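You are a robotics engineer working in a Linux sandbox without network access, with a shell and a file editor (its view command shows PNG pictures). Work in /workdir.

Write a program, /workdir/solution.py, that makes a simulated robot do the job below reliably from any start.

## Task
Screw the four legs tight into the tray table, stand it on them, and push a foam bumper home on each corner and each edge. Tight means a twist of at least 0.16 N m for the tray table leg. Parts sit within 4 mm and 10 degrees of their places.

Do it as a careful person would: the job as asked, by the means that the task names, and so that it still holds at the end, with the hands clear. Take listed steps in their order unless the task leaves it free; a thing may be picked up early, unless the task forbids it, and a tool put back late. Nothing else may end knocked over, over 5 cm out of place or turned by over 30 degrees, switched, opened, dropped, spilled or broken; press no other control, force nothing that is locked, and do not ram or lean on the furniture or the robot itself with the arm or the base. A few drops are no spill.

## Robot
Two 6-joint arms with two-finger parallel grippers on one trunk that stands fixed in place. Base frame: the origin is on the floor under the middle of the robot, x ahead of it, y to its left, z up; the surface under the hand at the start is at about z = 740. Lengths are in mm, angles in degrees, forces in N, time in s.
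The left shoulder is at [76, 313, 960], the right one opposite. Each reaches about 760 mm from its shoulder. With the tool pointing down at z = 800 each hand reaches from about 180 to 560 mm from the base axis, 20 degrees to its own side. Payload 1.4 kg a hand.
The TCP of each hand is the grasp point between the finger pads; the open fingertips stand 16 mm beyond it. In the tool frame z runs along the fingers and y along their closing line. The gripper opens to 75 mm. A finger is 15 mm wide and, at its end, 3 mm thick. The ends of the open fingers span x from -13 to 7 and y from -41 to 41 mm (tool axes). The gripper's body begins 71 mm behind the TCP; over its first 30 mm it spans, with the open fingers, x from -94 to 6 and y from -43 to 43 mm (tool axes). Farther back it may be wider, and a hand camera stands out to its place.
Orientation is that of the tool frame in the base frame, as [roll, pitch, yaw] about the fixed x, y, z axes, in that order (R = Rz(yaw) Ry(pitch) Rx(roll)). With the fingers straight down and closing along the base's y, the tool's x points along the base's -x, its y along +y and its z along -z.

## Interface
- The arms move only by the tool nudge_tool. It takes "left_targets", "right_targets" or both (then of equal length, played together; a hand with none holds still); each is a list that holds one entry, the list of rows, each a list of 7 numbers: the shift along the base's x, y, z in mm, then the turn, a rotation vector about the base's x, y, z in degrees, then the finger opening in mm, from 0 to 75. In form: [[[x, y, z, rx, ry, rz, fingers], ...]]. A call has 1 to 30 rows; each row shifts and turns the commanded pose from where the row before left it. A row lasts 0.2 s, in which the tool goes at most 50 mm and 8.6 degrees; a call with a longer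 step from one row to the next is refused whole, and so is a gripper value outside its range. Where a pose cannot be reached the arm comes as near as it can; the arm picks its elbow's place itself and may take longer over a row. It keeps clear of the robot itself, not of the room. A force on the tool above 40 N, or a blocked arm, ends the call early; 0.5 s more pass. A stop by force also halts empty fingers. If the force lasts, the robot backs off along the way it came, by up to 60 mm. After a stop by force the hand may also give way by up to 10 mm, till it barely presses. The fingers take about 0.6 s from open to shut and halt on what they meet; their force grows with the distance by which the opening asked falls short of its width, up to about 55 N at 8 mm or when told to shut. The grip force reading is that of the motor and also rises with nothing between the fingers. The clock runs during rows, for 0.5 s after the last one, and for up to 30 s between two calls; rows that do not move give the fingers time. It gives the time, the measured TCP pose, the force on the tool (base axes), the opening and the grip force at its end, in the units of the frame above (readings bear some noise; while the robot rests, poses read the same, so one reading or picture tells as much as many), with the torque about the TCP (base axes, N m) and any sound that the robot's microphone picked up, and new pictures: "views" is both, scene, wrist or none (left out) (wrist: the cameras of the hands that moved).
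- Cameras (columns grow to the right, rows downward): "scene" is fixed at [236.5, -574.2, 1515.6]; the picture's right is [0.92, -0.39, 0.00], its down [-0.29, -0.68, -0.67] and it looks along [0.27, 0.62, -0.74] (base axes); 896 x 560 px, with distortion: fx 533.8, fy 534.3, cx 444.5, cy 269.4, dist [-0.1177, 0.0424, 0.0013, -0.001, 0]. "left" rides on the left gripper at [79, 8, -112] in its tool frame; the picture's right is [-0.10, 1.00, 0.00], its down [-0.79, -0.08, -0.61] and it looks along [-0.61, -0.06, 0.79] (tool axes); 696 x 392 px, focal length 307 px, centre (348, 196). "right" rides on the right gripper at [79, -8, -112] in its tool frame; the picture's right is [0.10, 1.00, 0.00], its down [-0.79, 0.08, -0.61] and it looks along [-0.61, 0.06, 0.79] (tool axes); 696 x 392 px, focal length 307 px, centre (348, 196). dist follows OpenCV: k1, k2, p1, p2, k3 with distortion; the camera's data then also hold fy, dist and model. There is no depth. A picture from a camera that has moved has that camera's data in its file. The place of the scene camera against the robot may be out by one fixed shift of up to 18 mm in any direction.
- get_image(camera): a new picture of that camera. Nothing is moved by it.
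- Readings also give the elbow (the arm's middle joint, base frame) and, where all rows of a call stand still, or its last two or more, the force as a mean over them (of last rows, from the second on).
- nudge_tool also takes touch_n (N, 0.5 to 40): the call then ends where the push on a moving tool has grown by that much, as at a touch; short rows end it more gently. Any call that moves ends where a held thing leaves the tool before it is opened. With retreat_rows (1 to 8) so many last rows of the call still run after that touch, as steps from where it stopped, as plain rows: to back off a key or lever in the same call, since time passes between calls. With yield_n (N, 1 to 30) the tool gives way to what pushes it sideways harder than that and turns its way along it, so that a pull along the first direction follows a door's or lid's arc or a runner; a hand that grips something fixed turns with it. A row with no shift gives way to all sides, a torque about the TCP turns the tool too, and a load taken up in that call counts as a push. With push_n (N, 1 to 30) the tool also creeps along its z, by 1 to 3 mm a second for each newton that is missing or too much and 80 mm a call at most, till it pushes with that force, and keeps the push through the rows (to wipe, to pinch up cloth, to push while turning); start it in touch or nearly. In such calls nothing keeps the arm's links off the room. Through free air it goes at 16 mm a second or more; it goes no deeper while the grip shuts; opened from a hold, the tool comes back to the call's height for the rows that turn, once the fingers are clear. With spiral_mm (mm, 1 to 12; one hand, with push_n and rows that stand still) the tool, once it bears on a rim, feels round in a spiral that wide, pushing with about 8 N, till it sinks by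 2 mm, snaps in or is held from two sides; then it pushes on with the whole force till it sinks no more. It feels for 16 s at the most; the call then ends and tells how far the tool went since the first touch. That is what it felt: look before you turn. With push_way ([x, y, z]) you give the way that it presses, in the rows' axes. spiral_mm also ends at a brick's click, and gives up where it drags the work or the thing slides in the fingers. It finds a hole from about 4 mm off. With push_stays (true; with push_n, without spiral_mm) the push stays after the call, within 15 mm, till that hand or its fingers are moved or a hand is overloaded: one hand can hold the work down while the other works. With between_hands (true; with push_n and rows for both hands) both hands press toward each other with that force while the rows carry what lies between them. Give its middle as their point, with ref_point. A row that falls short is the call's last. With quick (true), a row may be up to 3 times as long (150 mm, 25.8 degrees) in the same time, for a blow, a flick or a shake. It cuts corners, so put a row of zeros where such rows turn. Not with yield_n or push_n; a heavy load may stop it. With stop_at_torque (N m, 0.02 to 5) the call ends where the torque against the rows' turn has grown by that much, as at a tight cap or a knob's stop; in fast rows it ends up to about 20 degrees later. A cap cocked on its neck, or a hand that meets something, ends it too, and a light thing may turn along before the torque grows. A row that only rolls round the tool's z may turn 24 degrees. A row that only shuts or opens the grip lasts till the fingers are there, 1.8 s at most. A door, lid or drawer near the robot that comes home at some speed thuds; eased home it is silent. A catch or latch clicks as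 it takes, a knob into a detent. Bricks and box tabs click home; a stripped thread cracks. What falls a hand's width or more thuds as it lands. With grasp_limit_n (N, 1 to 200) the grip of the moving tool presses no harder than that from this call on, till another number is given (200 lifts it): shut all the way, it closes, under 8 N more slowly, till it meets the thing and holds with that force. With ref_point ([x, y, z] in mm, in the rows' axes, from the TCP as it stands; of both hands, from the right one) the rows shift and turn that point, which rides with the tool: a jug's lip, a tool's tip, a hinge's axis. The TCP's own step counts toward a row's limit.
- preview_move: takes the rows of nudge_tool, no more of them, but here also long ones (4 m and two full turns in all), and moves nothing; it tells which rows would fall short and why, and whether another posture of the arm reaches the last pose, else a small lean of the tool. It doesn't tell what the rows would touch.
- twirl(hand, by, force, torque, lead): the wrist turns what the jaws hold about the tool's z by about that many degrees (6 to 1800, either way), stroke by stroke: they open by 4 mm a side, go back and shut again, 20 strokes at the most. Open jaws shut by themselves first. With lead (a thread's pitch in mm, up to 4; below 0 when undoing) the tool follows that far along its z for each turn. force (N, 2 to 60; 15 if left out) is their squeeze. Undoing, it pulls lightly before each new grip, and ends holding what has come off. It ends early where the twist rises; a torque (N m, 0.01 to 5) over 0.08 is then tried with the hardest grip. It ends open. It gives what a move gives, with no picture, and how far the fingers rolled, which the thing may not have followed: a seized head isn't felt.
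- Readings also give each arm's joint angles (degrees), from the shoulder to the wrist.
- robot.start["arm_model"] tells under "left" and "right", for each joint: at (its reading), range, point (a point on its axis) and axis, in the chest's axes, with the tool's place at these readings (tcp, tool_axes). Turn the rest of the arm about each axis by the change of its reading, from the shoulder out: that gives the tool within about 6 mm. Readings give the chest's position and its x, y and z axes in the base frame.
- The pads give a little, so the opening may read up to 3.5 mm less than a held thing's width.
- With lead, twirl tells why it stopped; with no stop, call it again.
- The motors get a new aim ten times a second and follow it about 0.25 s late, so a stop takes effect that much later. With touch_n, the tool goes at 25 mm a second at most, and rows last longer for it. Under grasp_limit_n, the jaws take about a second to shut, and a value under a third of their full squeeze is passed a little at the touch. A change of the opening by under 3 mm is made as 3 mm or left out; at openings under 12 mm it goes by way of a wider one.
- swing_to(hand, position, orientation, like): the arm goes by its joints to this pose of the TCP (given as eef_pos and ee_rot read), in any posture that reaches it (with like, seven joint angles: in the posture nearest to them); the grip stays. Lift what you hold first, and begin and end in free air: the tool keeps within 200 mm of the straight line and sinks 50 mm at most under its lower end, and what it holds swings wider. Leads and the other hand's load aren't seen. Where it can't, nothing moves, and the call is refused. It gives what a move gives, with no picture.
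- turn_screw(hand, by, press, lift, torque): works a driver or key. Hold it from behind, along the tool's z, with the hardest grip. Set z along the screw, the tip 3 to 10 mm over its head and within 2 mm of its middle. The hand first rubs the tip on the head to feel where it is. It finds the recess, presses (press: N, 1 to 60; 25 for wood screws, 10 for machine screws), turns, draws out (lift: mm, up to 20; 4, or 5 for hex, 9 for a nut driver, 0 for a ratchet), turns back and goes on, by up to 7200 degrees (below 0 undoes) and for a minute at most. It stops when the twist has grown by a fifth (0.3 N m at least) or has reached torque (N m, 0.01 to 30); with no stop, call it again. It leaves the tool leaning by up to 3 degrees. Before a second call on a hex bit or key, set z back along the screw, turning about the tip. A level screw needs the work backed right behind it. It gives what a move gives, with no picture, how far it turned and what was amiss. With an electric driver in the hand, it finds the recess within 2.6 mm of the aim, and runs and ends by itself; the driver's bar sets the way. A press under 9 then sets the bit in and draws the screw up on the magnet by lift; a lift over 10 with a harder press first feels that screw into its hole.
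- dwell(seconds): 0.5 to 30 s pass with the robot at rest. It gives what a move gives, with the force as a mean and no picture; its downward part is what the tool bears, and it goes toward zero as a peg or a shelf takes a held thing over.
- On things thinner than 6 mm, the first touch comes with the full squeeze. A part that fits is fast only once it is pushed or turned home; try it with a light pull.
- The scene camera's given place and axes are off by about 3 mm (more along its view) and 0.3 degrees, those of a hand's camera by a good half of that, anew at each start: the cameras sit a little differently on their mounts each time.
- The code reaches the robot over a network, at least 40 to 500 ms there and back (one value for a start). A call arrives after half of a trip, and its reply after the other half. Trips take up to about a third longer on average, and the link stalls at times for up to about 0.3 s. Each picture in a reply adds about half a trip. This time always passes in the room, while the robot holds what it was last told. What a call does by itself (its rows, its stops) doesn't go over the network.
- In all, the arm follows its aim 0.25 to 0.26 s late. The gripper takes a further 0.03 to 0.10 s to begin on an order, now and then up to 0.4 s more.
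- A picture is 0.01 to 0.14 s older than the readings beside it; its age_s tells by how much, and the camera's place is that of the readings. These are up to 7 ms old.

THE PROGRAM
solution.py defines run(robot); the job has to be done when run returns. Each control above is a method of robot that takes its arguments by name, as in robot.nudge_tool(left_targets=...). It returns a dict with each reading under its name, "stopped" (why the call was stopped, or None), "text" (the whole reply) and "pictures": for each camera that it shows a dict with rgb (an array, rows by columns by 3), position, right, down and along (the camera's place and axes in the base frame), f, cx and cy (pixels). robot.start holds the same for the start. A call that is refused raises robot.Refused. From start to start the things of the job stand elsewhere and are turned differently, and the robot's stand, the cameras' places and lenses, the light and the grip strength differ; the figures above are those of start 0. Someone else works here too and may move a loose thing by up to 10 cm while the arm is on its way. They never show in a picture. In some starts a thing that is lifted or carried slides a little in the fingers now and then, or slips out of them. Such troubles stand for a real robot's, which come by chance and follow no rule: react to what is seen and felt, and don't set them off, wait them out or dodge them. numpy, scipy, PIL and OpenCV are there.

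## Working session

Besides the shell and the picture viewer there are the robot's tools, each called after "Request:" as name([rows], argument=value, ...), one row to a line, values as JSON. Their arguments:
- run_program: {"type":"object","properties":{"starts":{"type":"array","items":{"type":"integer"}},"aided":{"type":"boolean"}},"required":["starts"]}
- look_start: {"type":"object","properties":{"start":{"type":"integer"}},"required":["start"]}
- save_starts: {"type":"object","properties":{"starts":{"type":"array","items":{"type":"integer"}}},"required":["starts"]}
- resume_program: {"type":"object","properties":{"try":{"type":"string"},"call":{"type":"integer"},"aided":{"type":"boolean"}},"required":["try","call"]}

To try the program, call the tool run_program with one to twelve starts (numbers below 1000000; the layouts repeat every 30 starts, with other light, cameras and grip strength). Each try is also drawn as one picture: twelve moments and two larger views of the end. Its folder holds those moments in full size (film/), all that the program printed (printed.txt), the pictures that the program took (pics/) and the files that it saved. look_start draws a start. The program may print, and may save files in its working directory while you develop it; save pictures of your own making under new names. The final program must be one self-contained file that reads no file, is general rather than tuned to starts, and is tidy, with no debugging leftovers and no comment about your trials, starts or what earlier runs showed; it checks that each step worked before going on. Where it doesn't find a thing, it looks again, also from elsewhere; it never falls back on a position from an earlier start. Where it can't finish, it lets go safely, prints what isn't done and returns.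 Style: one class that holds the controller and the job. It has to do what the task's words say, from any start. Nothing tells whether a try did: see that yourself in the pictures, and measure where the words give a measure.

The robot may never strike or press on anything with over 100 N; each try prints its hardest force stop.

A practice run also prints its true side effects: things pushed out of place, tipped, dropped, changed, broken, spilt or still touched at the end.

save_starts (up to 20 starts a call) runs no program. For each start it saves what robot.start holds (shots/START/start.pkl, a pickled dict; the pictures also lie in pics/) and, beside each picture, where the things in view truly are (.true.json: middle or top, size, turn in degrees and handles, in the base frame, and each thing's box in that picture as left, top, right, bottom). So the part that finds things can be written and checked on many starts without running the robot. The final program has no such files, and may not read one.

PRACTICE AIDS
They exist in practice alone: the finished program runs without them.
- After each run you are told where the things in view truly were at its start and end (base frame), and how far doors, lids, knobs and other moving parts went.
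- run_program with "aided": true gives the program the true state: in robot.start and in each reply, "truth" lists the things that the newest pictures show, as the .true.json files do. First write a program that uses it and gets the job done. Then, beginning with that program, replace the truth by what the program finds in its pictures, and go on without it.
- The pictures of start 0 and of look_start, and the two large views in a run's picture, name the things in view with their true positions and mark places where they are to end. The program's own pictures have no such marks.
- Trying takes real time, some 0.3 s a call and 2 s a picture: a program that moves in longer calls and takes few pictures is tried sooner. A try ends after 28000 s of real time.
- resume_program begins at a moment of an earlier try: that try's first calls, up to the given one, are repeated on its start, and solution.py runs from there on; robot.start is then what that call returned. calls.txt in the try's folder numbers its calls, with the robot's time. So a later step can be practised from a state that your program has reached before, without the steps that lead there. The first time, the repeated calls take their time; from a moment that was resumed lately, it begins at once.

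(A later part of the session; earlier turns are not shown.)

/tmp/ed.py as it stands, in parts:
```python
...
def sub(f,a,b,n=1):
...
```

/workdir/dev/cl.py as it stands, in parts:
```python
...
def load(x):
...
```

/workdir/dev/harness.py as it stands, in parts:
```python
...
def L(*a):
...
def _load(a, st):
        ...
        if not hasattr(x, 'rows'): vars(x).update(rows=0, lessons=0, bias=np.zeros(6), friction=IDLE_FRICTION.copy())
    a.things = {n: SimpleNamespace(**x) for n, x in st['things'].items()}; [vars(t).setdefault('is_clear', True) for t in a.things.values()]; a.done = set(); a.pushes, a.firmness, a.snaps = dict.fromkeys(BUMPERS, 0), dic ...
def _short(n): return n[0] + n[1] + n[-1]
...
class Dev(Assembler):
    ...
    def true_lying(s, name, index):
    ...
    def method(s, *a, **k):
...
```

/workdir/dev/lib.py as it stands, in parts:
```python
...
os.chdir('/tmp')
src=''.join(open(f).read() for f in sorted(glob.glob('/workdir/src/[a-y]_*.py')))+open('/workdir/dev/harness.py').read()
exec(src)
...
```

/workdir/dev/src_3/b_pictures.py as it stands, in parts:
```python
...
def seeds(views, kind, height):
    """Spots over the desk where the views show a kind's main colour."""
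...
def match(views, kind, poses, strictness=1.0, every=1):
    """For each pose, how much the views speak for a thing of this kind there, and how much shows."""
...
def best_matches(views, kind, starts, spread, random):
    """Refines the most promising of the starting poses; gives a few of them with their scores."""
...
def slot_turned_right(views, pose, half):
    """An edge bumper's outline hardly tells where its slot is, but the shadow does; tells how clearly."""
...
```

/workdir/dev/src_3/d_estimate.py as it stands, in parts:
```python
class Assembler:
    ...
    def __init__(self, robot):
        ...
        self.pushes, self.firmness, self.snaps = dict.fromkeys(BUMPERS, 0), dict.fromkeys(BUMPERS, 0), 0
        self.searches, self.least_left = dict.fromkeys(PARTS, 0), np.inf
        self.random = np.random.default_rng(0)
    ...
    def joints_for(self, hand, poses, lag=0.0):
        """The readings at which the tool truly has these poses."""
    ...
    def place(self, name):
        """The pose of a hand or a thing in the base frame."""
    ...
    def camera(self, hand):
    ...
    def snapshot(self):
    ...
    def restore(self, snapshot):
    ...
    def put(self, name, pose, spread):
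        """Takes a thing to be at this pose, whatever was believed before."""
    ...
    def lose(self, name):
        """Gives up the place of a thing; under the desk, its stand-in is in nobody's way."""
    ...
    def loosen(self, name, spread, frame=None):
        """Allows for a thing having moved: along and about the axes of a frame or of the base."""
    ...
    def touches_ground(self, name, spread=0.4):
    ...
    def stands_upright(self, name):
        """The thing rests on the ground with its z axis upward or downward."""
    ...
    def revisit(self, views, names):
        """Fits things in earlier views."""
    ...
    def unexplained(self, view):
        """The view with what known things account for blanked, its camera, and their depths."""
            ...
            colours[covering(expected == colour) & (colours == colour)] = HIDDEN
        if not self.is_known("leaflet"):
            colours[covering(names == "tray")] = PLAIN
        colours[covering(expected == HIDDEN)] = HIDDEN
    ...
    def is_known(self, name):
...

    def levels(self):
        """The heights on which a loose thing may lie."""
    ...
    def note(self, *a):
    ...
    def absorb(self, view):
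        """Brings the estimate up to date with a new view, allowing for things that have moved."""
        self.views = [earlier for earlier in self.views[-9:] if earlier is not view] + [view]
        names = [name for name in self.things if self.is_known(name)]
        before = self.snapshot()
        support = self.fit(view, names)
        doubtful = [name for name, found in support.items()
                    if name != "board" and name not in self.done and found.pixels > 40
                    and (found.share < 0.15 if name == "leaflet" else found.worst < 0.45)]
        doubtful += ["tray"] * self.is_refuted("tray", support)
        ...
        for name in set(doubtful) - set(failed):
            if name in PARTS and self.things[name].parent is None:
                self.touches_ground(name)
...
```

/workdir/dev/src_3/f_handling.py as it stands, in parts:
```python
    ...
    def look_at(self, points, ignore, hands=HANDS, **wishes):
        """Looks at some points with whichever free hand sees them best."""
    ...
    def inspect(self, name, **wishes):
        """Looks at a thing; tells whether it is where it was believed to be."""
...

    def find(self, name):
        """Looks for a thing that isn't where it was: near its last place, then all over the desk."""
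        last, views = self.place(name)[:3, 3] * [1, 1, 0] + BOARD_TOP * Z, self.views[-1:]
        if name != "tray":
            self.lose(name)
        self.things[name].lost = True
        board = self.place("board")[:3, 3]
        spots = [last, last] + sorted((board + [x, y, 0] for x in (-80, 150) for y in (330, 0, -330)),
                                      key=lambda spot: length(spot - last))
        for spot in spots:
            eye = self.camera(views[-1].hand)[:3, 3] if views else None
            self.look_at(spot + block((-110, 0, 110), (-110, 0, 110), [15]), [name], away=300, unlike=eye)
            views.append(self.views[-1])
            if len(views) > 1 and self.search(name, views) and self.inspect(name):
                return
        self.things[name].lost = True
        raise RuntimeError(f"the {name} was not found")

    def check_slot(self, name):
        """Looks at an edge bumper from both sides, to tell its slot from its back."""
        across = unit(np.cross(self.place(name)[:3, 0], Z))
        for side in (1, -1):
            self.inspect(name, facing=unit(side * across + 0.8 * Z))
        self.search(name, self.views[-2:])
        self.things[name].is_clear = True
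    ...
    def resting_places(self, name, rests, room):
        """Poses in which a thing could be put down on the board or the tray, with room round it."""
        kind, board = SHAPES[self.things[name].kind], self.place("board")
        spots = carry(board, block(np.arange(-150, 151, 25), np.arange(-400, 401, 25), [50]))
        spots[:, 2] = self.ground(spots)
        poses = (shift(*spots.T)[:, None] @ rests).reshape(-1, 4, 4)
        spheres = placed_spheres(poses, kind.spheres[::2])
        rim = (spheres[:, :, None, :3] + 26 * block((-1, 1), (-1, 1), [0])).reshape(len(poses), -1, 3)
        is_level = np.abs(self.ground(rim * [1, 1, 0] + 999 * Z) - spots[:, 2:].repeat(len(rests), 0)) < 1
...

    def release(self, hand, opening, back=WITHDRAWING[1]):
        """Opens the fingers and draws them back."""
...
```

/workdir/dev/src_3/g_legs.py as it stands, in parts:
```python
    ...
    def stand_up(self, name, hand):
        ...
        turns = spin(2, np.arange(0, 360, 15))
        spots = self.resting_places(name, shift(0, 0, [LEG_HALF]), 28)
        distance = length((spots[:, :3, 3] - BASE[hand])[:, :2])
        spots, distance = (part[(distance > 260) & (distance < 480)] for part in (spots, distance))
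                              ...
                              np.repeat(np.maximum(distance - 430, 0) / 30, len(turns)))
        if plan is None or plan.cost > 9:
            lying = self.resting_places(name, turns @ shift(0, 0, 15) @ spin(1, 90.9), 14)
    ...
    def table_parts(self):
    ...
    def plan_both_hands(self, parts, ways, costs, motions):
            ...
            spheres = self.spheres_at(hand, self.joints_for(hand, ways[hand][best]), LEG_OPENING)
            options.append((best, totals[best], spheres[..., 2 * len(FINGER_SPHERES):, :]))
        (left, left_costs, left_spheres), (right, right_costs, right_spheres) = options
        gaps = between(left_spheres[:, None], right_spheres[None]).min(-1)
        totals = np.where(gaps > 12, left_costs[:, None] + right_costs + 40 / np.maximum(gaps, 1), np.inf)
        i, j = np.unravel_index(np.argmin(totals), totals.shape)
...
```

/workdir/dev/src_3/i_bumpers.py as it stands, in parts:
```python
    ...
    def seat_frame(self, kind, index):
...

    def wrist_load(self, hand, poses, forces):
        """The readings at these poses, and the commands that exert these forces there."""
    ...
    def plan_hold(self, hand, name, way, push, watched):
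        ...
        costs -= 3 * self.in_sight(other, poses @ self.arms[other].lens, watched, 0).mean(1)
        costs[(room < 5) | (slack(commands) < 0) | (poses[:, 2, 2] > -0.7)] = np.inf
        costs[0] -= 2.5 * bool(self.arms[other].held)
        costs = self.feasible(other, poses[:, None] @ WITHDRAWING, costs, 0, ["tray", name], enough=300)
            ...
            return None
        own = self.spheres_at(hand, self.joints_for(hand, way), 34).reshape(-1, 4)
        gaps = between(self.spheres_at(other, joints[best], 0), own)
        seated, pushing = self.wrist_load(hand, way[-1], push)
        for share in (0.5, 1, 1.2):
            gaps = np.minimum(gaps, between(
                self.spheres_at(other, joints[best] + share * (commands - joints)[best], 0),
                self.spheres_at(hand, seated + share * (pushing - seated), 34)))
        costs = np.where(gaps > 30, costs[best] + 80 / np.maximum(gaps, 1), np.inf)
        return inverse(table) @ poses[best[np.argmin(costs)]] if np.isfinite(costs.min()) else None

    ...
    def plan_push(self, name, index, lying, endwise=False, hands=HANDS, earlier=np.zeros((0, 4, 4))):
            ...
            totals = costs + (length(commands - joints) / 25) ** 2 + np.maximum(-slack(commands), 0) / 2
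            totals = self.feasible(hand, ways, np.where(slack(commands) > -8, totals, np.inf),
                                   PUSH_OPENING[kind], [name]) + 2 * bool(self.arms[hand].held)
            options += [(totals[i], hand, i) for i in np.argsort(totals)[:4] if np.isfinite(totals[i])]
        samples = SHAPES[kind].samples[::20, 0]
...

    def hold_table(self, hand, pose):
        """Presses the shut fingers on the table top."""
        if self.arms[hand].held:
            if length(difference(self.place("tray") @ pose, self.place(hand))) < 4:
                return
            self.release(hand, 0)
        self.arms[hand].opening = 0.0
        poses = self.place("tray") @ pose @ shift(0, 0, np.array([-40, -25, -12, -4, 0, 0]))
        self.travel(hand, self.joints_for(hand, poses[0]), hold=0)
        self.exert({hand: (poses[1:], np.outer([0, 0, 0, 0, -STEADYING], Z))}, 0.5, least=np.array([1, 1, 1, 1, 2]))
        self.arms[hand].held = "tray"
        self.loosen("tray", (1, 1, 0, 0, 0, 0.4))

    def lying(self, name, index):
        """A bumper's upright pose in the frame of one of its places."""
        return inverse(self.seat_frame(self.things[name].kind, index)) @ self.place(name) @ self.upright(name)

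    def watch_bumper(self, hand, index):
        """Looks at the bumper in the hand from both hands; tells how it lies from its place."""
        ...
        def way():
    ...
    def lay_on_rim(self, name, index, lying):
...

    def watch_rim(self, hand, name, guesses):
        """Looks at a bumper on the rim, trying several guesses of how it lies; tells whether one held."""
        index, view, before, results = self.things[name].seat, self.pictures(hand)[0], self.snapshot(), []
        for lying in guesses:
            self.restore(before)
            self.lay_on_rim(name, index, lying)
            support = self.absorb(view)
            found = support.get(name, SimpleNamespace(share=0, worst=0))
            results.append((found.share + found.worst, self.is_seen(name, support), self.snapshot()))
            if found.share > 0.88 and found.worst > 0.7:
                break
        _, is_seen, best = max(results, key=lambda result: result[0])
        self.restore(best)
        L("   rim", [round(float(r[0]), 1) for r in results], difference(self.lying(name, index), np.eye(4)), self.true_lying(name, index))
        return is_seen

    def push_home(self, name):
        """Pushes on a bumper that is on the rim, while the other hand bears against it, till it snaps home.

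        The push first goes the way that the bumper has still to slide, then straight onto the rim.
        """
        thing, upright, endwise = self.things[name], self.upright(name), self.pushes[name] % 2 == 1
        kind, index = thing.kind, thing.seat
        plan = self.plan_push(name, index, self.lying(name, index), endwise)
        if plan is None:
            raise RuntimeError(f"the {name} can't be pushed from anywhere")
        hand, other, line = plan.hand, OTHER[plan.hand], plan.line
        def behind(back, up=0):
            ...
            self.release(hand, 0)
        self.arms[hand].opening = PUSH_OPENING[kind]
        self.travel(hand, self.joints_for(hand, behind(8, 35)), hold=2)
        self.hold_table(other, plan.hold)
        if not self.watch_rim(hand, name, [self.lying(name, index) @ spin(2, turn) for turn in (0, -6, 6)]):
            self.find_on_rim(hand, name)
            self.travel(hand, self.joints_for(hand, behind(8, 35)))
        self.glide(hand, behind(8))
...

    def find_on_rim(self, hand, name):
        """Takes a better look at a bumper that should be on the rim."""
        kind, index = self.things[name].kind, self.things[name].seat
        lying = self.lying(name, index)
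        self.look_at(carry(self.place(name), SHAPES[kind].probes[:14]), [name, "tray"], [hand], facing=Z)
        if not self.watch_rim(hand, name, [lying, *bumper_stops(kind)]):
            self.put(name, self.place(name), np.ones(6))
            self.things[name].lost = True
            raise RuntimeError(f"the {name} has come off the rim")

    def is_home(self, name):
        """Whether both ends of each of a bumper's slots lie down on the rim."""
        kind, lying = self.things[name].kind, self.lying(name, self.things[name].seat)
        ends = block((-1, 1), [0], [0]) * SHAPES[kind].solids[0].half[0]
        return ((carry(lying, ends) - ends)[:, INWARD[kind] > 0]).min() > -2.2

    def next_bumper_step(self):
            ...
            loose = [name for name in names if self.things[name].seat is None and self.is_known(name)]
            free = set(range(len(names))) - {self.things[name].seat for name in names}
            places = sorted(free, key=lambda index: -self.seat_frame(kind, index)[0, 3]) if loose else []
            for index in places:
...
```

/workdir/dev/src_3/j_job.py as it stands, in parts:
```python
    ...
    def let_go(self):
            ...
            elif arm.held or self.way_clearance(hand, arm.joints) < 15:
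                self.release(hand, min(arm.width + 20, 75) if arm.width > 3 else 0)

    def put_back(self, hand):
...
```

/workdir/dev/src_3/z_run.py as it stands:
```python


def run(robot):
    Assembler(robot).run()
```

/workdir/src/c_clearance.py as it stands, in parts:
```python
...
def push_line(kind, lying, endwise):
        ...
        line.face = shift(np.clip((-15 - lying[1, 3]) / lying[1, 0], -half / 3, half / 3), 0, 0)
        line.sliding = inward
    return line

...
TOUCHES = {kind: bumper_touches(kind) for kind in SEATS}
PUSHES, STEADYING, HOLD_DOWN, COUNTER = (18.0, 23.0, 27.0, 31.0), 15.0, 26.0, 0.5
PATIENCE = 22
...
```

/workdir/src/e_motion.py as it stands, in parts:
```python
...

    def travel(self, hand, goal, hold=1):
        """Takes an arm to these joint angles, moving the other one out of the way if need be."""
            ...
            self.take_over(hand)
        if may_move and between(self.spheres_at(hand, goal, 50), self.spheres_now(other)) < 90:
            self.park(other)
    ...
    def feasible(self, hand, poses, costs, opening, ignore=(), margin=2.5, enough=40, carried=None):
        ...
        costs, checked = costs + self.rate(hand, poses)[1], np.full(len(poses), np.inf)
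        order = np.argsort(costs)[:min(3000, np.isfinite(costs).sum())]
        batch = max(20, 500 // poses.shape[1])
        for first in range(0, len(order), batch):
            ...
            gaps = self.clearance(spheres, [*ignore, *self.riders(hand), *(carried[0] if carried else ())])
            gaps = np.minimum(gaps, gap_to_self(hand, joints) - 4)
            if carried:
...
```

```bash
cd /workdir; cat > /tmp/e2.py <<'E'
exec(open('/workdir/dev/ed.py').read())
f='src/e_motion.py'
sub(f,'gap_to_self(hand, joints) - 4)','gap_to_self(hand, joints) - 7)')
sub(f,'def travel(self, hand, goal, hold=1):','def travel(self, hand, goal, hold=1, room=90):')
sub(f,'self.spheres_now(other)) < 90:','self.spheres_now(other)) < room:')
f='src/d_estimate.py'
sub(f,'''        if not self.is_known("leaflet"):
            colours[covering''','''        if "leaflet" not in self.things:
            colours[covering''')
sub(f,'''        names = [name for name in self.things if self.is_known(name)]
        before = self.snapshot()''','''        names = [name for name in ["board"] + PARTS if self.is_known(name)]
        before = self.snapshot()''')
sub(f,'''                    if name != "board" and name not in self.done and found.pixels > 40
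                    and (found.share < 0.15 if name == "leaflet" else found.worst < 0.45)]''',
'''                    if name != "board" and name not in self.done and found.pixels > 40 and found.worst < 0.45]''')
sub(f,'''            if name in PARTS and self.things[name].parent is None:''','''            if self.things[name].parent is None:''')
method(f,'search','''    def appearance(self, name):
        """A thing's kind, as it looks with the bumpers that are on it."""
        kind, fitted = SHAPES[name.rstrip(" 1234")], [part for part in self.riders(name) if part in BUMPERS]
        if not fitted:
            return kind
        spheres = self.spheres_of(fitted, name)
        bare = kind.probes[(length(kind.probes[:, None] - spheres[:, :3]) - spheres[:, 3]).min(1) > 3]
        foam = [carry(self.things[part].pose, SHAPES[self.things[part].kind].probes[:8]) for part in fitted]
        probes = np.concatenate([bare, *foam])
        order = self.random.permutation(len(probes))
        return SimpleNamespace(**{**vars(kind), "probes": probes[order],
                                  "probe_colours": np.where(order < len(bare), WOOD, FOAM)})

    def first_guesses(self, name, kind, views):
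        """Groups of poses from which the search for a thing sets out."""
        yaws = {"board": [0], "leaflet": [-30, -15, 0, 15, 30]}.get(name, np.arange(0, 360, 15))
        rests, groups = kind.rests, []
        if name == "tray":
            rests = rests if self.done.issuperset(LEGS) else rests[:1]
        if self.riders(name):
            yaws = heading(self.place(name)[:3, 0]) + np.arange(-60, 61, 12)
        for level in self.levels():
            for rest in rests:
                spots = seeds(views, kind, level + rest[2, 3])
                if level > BOARD_TOP:
                    local = carry(inverse(self.place("tray")), spots)
                    spots = spots[(np.abs(local[:, :2]) < TRAY_HALF[:2]).all(1)]
                turns = spin(2, [0] if name in LEGS and abs(rest[2, 2]) > 0.9 else yaws)
                groups.append((shift(*spots.T)[:, None] @ turns @ shift(0, 0, -rest[2, 3]) @ rest).reshape(-1, 4, 4))
        groups = groups if name == "tray" else [np.concatenate(groups)]
        if name in BUMPERS and self.is_standing():
            kind = self.things[name].kind
            groups += [self.seat_frame(kind, index) @ bumper_stops(kind) for index in self.free_seats(kind)]
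        return [group for group in groups if len(group)]

    def suppose(self, name, pose, spread, views):
        """Takes a thing to be at a pose where the views suggest it, lying as such things can."""
        self.put(name, pose, spread + [1, 1, 0.4, 0.15, 0.15, 0] if name != "board" else (15, 20, 0, 0, 0, 2))
        thing = self.things[name]
        for index in self.free_seats(thing.kind) if name in BUMPERS and self.is_standing() else ():
            lying = self.lying(name, index)
            if abs(lying[2, 3]) < 9 and length(lying[:2, 3]) < 48 and lying[1, 1] > 0.9:
                self.lay_on_rim(name, index, lying)
                return
        if name in EDGES:
            thing.pose, thing.is_clear = slot_turned_right(views, pose, SHAPES[thing.kind].solids[0].half[0])
        elif name in LEGS and abs(pose[2, 2]) > 0.9:
            self.stands_upright(name)
        elif name in LEGS:
            self.loosen(name, (0, 0, 8, 0, 0, 0), pose)

    def search(self, name, views):
        """Looks for a thing among what the views show and no known thing accounts for."""
        kind, parts = self.appearance(name), [name] + self.riders(name)
        if name in self.things:
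            self.things[name].lost = True
        blanked = [self.unexplained(view) for view in views]
        spread = np.array([min(kind.spacing / 2, 10)] * 2 + [0, 0, 0, 2 if name == "board" else 6])
        if kind.spacing < 20:
            spread[2:5] = (2.5, 4, 4) if name in LEGS else (1, 1, 1)
        candidates = [candidate for group in self.first_guesses(name, kind, blanked)
                      for candidate in zip(*best_matches(blanked, kind, group, spread, self.random))
                      if candidate[1] > (0.4 if kind.spacing < 30 else 0.1)]
        before, best, most = self.snapshot(), None, 40
        for pose, score in sorted(candidates, key=lambda candidate: -candidate[1])[:7]:
            self.suppose(name, pose, spread, blanked)
            nearest = [views[i] for i in np.argsort([-match([view], kind, pose)[0] for view in blanked])]
            self.revisit(nearest[:3], parts)
            if name in PARTS and self.things[name].parent is None:
                self.touches_ground(name)
            supports = [found for support in self.revisit(nearest, parts) for found in support.values()]
            evidence = sum(found.pixels * (found.share + found.worst - 0.8) for found in supports)
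            self.note(name, score, evidence, supports)
            if evidence > most:
                best, most = self.snapshot(), evidence
            self.restore(before)
        if best:
            self.restore(best)
        return bool(best)
''')
sub(f,'''    def levels(self):''','''    def is_standing(self):
        return self.is_known("tray") and self.place("tray")[2, 2] < -0.98

    def levels(self):''')
f='src/f_handling.py'
method(f,'find','''    def find(self, name):
        """Looks for a thing that isn't where it was: near its last place, then all over the desk."""
        last, views, board = self.place(name)[:3, 3], self.views[-1:], self.place("board")[:3, 3]
        last[2] = np.clip(last[2], BOARD_TOP, TABLE_HEIGHT)
        if name != "tray":
            self.lose(name)
        self.things[name].lost = True
        spots = [board + [x, y, 0] for x in (-80, 150) for y in (330, 0, -330)]
        if self.is_standing():
            spots[1] = self.place("tray")[:3, 3]
        for spot in [last, last] + sorted(spots, key=lambda spot: length(spot - last)):
            eye = self.camera(views[-1].hand)[:3, 3] if views else None
            self.look_at(spot + block((-110, 0, 110), (-110, 0, 110), [15]), [name] + self.riders(name),
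                         away=300, facing=Z, unlike=eye)
            views.append(self.views[-1])
            if name != "tray" and not self.is_known("tray"):
                raise RuntimeError("the tray is not where it was")
            if len(views) > 1 and self.search(name, views) and self.inspect(name):
                return
        if name != "tray":
            self.lose(name)
        self.things[name].lost = True
        raise RuntimeError(f"the {name} was not found")
''')
sub(f,'''        spots = carry(board, block(np.arange(-150, 151, 25), np.arange(-400, 401, 25), [50]))
''','''        spots = self.random.uniform((230, board[1, 3] - 400, 800), (board[0, 3] + 150, board[1, 3] + 400, 800),
                                    (12000 // (len(rests) + 5), 3))
''')
sub(f,'26 * block((-1, 1), (-1, 1), [0])','22 * block((-1, 1), (-1, 1), [0])')
sub(f,'''    def release(self, hand''','''    def back_off(self, hand):
        """Draws the hand away along whichever way leaves it the most room."""
        pose = self.place(hand)
        ways = unit(np.vstack([-pose[:3, 2], block((0, -1, 1), (0, -1, 1), [1]), -X]))
        poses = np.swapaxes(shift(*np.multiply.outer(ways, [10, 25, 45]).transpose(1, 2, 0)), 0, 1) @ pose
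        joints = self.joints_for(hand, poses)
        gaps = self.way_clearance(hand, joints.reshape(-1, 6)).reshape(len(ways), -1)
        merits = np.minimum(gaps, 15).sum(1) + 2 * np.minimum(slack(joints), 0).sum(1) - 3 * ways @ pose[:3, 2]
        self.glide(hand, poses[np.argmax(merits)], 0.4, 0)

    def release(self, hand''')
f='src/j_job.py'
sub(f,'''                self.release(hand, min(arm.width + 20, 75) if arm.width > 3 else 0)
''','''                if arm.held and arm.width > 3:
                    self.grip(hand, min(arm.width + 20, 75))
                arm.held = None
                self.back_off(hand)
''')
f='src/g_legs.py'
sub(f,'''        spots = self.resting_places(name, shift(0, 0, [LEG_HALF]), 28)
''','''        moves = self.moves[name] = self.moves[name] + 1
        spots = self.resting_places(name, shift(0, 0, [LEG_HALF]), 28 if moves < 3 else 18)
''')
sub(f,'if plan is None or plan.cost > 9:','if plan is None or plan.cost > 6 + 3 * moves:')
sub(f,'spheres[..., 2 * len(FINGER_SPHERES):, :]))','spheres[..., SPARSE, :]))')
sub(f,'np.where(gaps > 12, left_costs[:, None] + right_costs + 40 / np.maximum(gaps, 1), np.inf)','np.where(gaps > ARM_GAP + 6, left_costs[:, None] + right_costs + 80 / np.maximum(gaps, 1), np.inf)')
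sub(f,'''        order = np.argsort(costs)
        for goal''','''        order = np.argsort(costs + self.random.uniform(0, 0.5, len(costs)))
        for goal''')
sub('src/d_estimate.py','self.searches, self.least_left = dict.fromkeys(PARTS, 0), np.inf','self.searches, self.moves, self.least_left = dict.fromkeys(PARTS, 0), dict.fromkeys(LEGS, 0), np.inf')
sub('dev/harness.py','a.searches, a.least_left = dict.fromkeys(PARTS, 0), np.inf','a.searches, a.moves, a.least_left = dict.fromkeys(PARTS, 0), dict.fromkeys(LEGS, 0), np.inf')
f='src/c_clearance.py'
sub(f,'        line.sliding = inward\n','        line.sliding = unit(inward + 0.5 * tip * X)\n')
sub(f,'(18.0, 23.0, 27.0, 31.0), 15.0,','(18.0, 23.0, 27.0, 31.0), 11.0,')
f='src/i_bumpers.py'
sub(f,'''    def wrist_load(''','''    def free_seats(self, kind):
        taken = [thing.seat for thing in self.things.values() if thing.kind == kind]
        return [index for index in range(len(SEATS[kind])) if index not in taken]

    def wrist_load(''')
sub(f,'''        costs[(room < 5) | (slack(commands) < 0) | (poses[:, 2, 2] > -0.7)] = np.inf
''','''        costs[(room < 5) | (slack(commands) < 0) | (poses[:, 2, 2] > -0.7) | (gap_to_self(other, commands) < 0)] = np.inf
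''')
sub(f,'''        own = self.spheres_at(hand, self.joints_for(hand, way), 34).reshape(-1, 4)
        gaps = between(self.spheres_at(other, joints[best], 0), own)
        seated, pushing = self.wrist_load(hand, way[-1], push)
        for share in (0.5, 1, 1.2):
            gaps = np.minimum(gaps, between(
                self.spheres_at(other, joints[best] + share * (commands - joints)[best], 0),
                self.spheres_at(hand, seated + share * (pushing - seated), 34)))
        costs = np.where(gaps > 30, costs[best] + 80 / np.maximum(gaps, 1), np.inf)
''','''        own, pushing = self.wrist_load(hand, way, push)
        gaps = between(self.spheres_at(other, joints[best], 0)[:, SPARSE],
                       self.spheres_at(hand, own, 34)[:, SPARSE].reshape(-1, 4))
        for bearing, share, first in ((0.4, 0, 0), (0.4, 0.35, 0), (0.8, 0.7, -1), (1.1, 1.2, -1)):
            gaps = np.minimum(gaps, between(
                arm_spheres(chain(other, (joints + bearing * (commands - joints))[best]), 0)[:, SPARSE],
                arm_spheres(chain(hand, (own + share * (pushing - own))[first:]), 34)[:, SPARSE].reshape(-1, 4)))
        costs = np.where(gaps > ARM_GAP, costs[best] + 100 / np.maximum(gaps, 1), np.inf)
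''')
sub(f,'''            totals = self.feasible(hand, ways, np.where(slack(commands) > -8, totals, np.inf),
                                   PUSH_OPENING[kind], [name]) + 2 * bool(self.arms[hand].held)
''','''            totals[(slack(commands) < -8) | (gap_to_self(hand, commands) < 0)] = np.inf
            totals = self.feasible(hand, ways, totals, PUSH_OPENING[kind], [name]) + 2 * bool(self.arms[hand].held)
''')
method(f,'hold_table','''    def hold_table(self, hand, pose):
        """Presses the shut fingers on the table top."""
        arm = self.arms[hand]
        if arm.held and length(difference(self.place("tray") @ pose, self.place(hand))) > 4:
            self.release(hand, 0)
        poses = self.place("tray") @ pose @ shift(0, 0, np.array([-40, -25, -12, -4, 0, 0]))
        if not arm.held:
            arm.opening = 0.0
            self.travel(hand, self.joints_for(hand, poses[0]), 0, ARM_GAP + 10)
            self.exert({hand: (poses[1:], np.outer([0, 0, 0, 0, -STEADYING], Z))}, 0.5, may_stop=True,
                       least=np.array([1, 1, 1, 1, 2]))
            arm.held = "tray"
            self.loosen("tray", (1, 1, 0, 0, 0, 0.4))
        elif not arm.load.any():
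            self.exert({hand: (self.place(hand)[None], -STEADYING * Z)}, 0.5, may_stop=True)
        if abs(tip_height(self.place(hand), 0) - self.place("tray")[2, 3] - TRAY_HALF[2]) > 9:
            raise RuntimeError(f"the {hand} hand didn't come down on the table")
''')
method(f,'watch_rim','''    def watch_rim(self, hand, name, guesses):
        """Looks at a bumper on the rim, trying several guesses of how it lies; tells whether one held."""
        index, view, before, results = self.things[name].seat, self.pictures(hand)[0], self.snapshot(), []

        def attempt(lying):
            self.restore(before)
            self.lay_on_rim(name, index, lying)
            support = self.absorb(view)
            merit = sum(found.pixels * (2 * found.share - 1) for part, found in support.items()
                        if part in self.table_parts())
            results.append((self.is_seen(name, support), merit, self.snapshot()))
            return name in support and support[name].share > 0.88 and support[name].worst > 0.7

        def best():
            is_seen, _, state = max(results, key=lambda result: result[:2])
            self.restore(state)
            return is_seen

        any(attempt(lying) for lying in guesses)
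        if best() and name in EDGES:
            for lying in shift(np.array([-8, 8]), 0, 0) @ self.lying(name, index):
                attempt(lying)
        best()
        L("   rim", [(int(r[0]), round(r[1])) for r in results], difference(self.lying(name, index), np.eye(4)), self.true_lying(name, index))
        return best()
''')
sub(f,'''        self.arms[hand].opening = PUSH_OPENING[kind]
        self.travel(hand, self.joints_for(hand, behind(8, 35)), hold=2)
        self.hold_table(other, plan.hold)
''','''        self.hold_table(other, plan.hold)
        self.arms[hand].opening = PUSH_OPENING[kind]
        self.travel(hand, self.joints_for(hand, behind(8, 35)), hold=2)
''')
method(f,'find_on_rim','''    def find_on_rim(self, hand, name):
        """Takes a better look at a bumper that should be on the rim of a table that may have slid."""
        kind, index = self.things[name].kind, self.things[name].seat
        lying = self.lying(name, index)
        for away in (200, 280):
            self.loosen("tray", (5, 5, 0, 0, 0, 2))
            self.look_at(carry(self.place(name), SHAPES[kind].probes[:14]), [name, "tray"], [hand], away=away,
                         facing=Z, unlike=self.camera(hand)[:3, 3])
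            if not self.is_known("tray"):
                raise RuntimeError("the table has slid away")
            if self.watch_rim(hand, name, [lying, *bumper_stops(kind)]):
                return
        self.put(name, self.place(name), np.ones(6))
        self.things[name].lost = True
        raise RuntimeError(f"the {name} has come off the rim")
''')
sub(f,'''            free = set(range(len(names))) - {self.things[name].seat for name in names}
            places = sorted(free, key=''','''            places = sorted(self.free_seats(kind), key=''')
E
python3 /tmp/e2.py && cat dev/simall.sh && sed -n 1,60p dev/sim.py | cut -c1-220
```

```text
#!/bin/bash
# simall.sh states... : mock of the whole job, short report
cd /workdir; mkdir -p /tmp/sim
printf '%s\n' "$@" | xargs -P 2 -I{} sh -c 'OMP_NUM_THREADS=1 OPENBLAS_NUM_THREADS=1 timeout 280 python3 dev/sim.py m_all {} -v > /tmp/sim/{}.txt 2>&1'
for s in "$@"; do f=/tmp/sim/$s.txt
echo "$(tail -1 $f | cut -c1-80) | rake $(grep -c 'MARK rake' $f) drag $(grep -c 'MARK drag' $f) picks $(grep -c 'MARK pick_up' $f) | $(grep -E '^(Not done|The table)' $f | cut -c1-70) $(grep MISHAP $f | cut -c8-70 | sort | uniq -c | tr '\n' ' ')"
done
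"""sim.py MAIN state...   (state: start number of /tmp/sv, or run:call) kinematic dry run without pictures"""
exec(open('/workdir/dev/lib.py').read())
VERB='-v' in sys.argv
import collections
class Fake:
    class Refused(Exception): pass
    def __init__(s,a): s.a=a
    def __getattr__(s,name):
        def call(**k):
            _REC.n+=1;_REC.t+=.6;d=collections.defaultdict(lambda:[0,0,0]);d['stopped']=None;d['text']=''
            if _REC.n>3000: raise SystemExit('too many calls')
            for h in HANDS:
                arm=s.a.arms[h];d[h+'_joint angles']=to_readings(h,arm.aim);d[h+'_grip_width']=max(arm.opening,s.a.fake_width.get(h,0) if arm.opening<1 else 0)
                for r in k.get(h+'_targets',[[]])[0]: assert max(length(np.array(r[:3]))/50,length(np.array(r[3:6]))/8.6)<=(3 if k.get('quick') else 1),r
            _REC.t+=.2*max(len(k.get(h+'_targets',[[]])[0]) for h in HANDS)
            return d
        return call
class Sim(Dev):
    def look(s,hand):
        s.pics+=1;_REC.n+=1;_REC.t+=1.1
        return {n:SimpleNamespace(pixels=300,share=1,worst=1) for n in s.things}
    def pictures(s,*hands):
        s.pics+=len(hands);_REC.n+=1;_REC.t+=1.1;return list(hands)
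    def absorb(s,view): return {n:SimpleNamespace(pixels=300,share=1,worst=1) for n in s.things}
    def survey(s): pass
    def clasp(s,hand,name,width,*a,**k):
        s.fake_width[hand]=width-1;return super().clasp(hand,name,width,*a,**k)
    def learn_friction(s,*a): pass
def sim_state(x):
    a=Sim.__new__(Sim);a.views=[];a.trace=[];a.marks={}
    if ':' in x: r,n=x.split(':');_load(a,pickle.loads(run_of(r)['marks'][int(n)]))
    else: _load(a,pickle.load(open(f'/workdir/dev/sv/sv{x}.pkl','rb')))
    a.robot=Fake(a);a.pics=0;a.fake_width={h:x.width for h,x in a.arms.items() if x.held}
    for arm in a.arms.values(): arm.size=(392,696);arm.focal=307;arm.centre=np.array([347.5,195.5])
    return a
_REC=SimpleNamespace(n=0,t=0,truth=None)
if os.path.exists('/workdir/dev/simx.py'): exec(open('/workdir/dev/simx.py').read())
if __name__=='__main__' and sys.argv[0].endswith('sim.py'):
    exec(open(f'/workdir/dev/{sys.argv[1]}.py').read())
    for x in [x for x in sys.argv[2:] if x!='-v']:
        a=sim_state(x);_REC.n=_REC.t=0;t=time.time()
        try: main(a)
        except BaseException: print(_tb.format_exc()[-900:])
        print('==',x,'calls',_REC.n,'pics',a.pics,'t',round(_REC.t),'cpu',round(time.time()-t),flush=True)
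```

```bash
cd /workdir && wc -l src/*.py && cat build.py && cat dev/simall.sh && ls dev && ls | head -100
```

```text
   367 src/a_geometry.py
   244 src/b_pictures.py
   184 src/c_clearance.py
   458 src/d_estimate.py
   377 src/e_motion.py
   212 src/f_handling.py
   291 src/g_legs.py
   171 src/h_turn.py
   339 src/i_bumpers.py
    91 src/j_job.py
     4 src/z_run.py
  2738 total
"""build.py [final | MAIN [run call]]"""
import sys,glob,pickle,zlib,base64
src=''.join(open(f).read() for f in sorted(glob.glob('/workdir/src/[a-y]_*.py')))
if sys.argv[1]=='final': src+=open('/workdir/src/z_run.py').read()
else:
    src+=open('/workdir/dev/harness.py').read()+open(f'/workdir/dev/{sys.argv[1]}.py').read()
    if len(sys.argv)>2:
        n=int(sys.argv[3]);m=pickle.load(open(f'/workdir/runs/{sys.argv[2]}/trace.pkl','rb'))['marks'][n]
        src+=f'\nRESUME=({n},{base64.b64encode(zlib.compress(m))!r})\n'
compile(src,'solution.py','exec');open('/workdir/solution.py','w').write(src);print(len(src.split('\n')),'lines')
#!/bin/bash
# simall.sh states... : mock of the whole job, short report
cd /workdir; mkdir -p /tmp/sim
printf '%s\n' "$@" | xargs -P 2 -I{} sh -c 'OMP_NUM_THREADS=1 OPENBLAS_NUM_THREADS=1 timeout 280 python3 dev/sim.py m_all {} -v > /tmp/sim/{}.txt 2>&1'
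for s in "$@"; do f=/tmp/sim/$s.txt
echo "$(tail -1 $f | cut -c1-80) | rake $(grep -c 'MARK rake' $f) drag $(grep -c 'MARK drag' $f) picks $(grep -c 'MARK pick_up' $f) | $(grep -E '^(Not done|The table)' $f | cut -c1-70) $(grep MISHAP $f | cut -c8-70 | sort | uniq -c | tr '\n' ' ')"
done
all.sh
armov.py
bk.py
bl.py
blk.py
blk2.py
body.py
body2.py
body3.py
c0.py
c1.py
cal16.pkl
cal22.pkl
calb16.pkl
calb22.pkl
call.py
cl.py
ed.py
f0.py
f1.py
f2.py
f3.py
f4.py
g0.py
g1.py
guard.py
harness.py
inh.py
jl.py
k1.py
kp.py
lagfit.py
lean.py
lib.py
m_all.py
m_b1.py
m_b2.py
m_b3.py
m_b4.py
m_b5.py
m_dbg.py
m_legs.py
m_p1.py
m_p2.py
m_p3.py
m_p4.py
m_p5.py
m_survey.py
m_t1.py
m_t2.py
m_x.py
m_y.py
mock.py
mont.py
ov.py
p1.py
p2.py
plib.py
res.py
res2.py
s1.py
s2.py
s3.py
s4.py
s5.py
s6.py
sim.py
simall.sh
simx.py
src_0
src_1
src_2
src_3
sv
t1.py
t2.py
t3.py
t4.py
t5.py
t6.py
t7.py
tr.py
tr2.py
v.sh
v0.py
v1.py
x.py
build.py
dev
k0.py
lg.sh
maps.py
pics
runs
shots
solution.py
src
start0
summ.py
```

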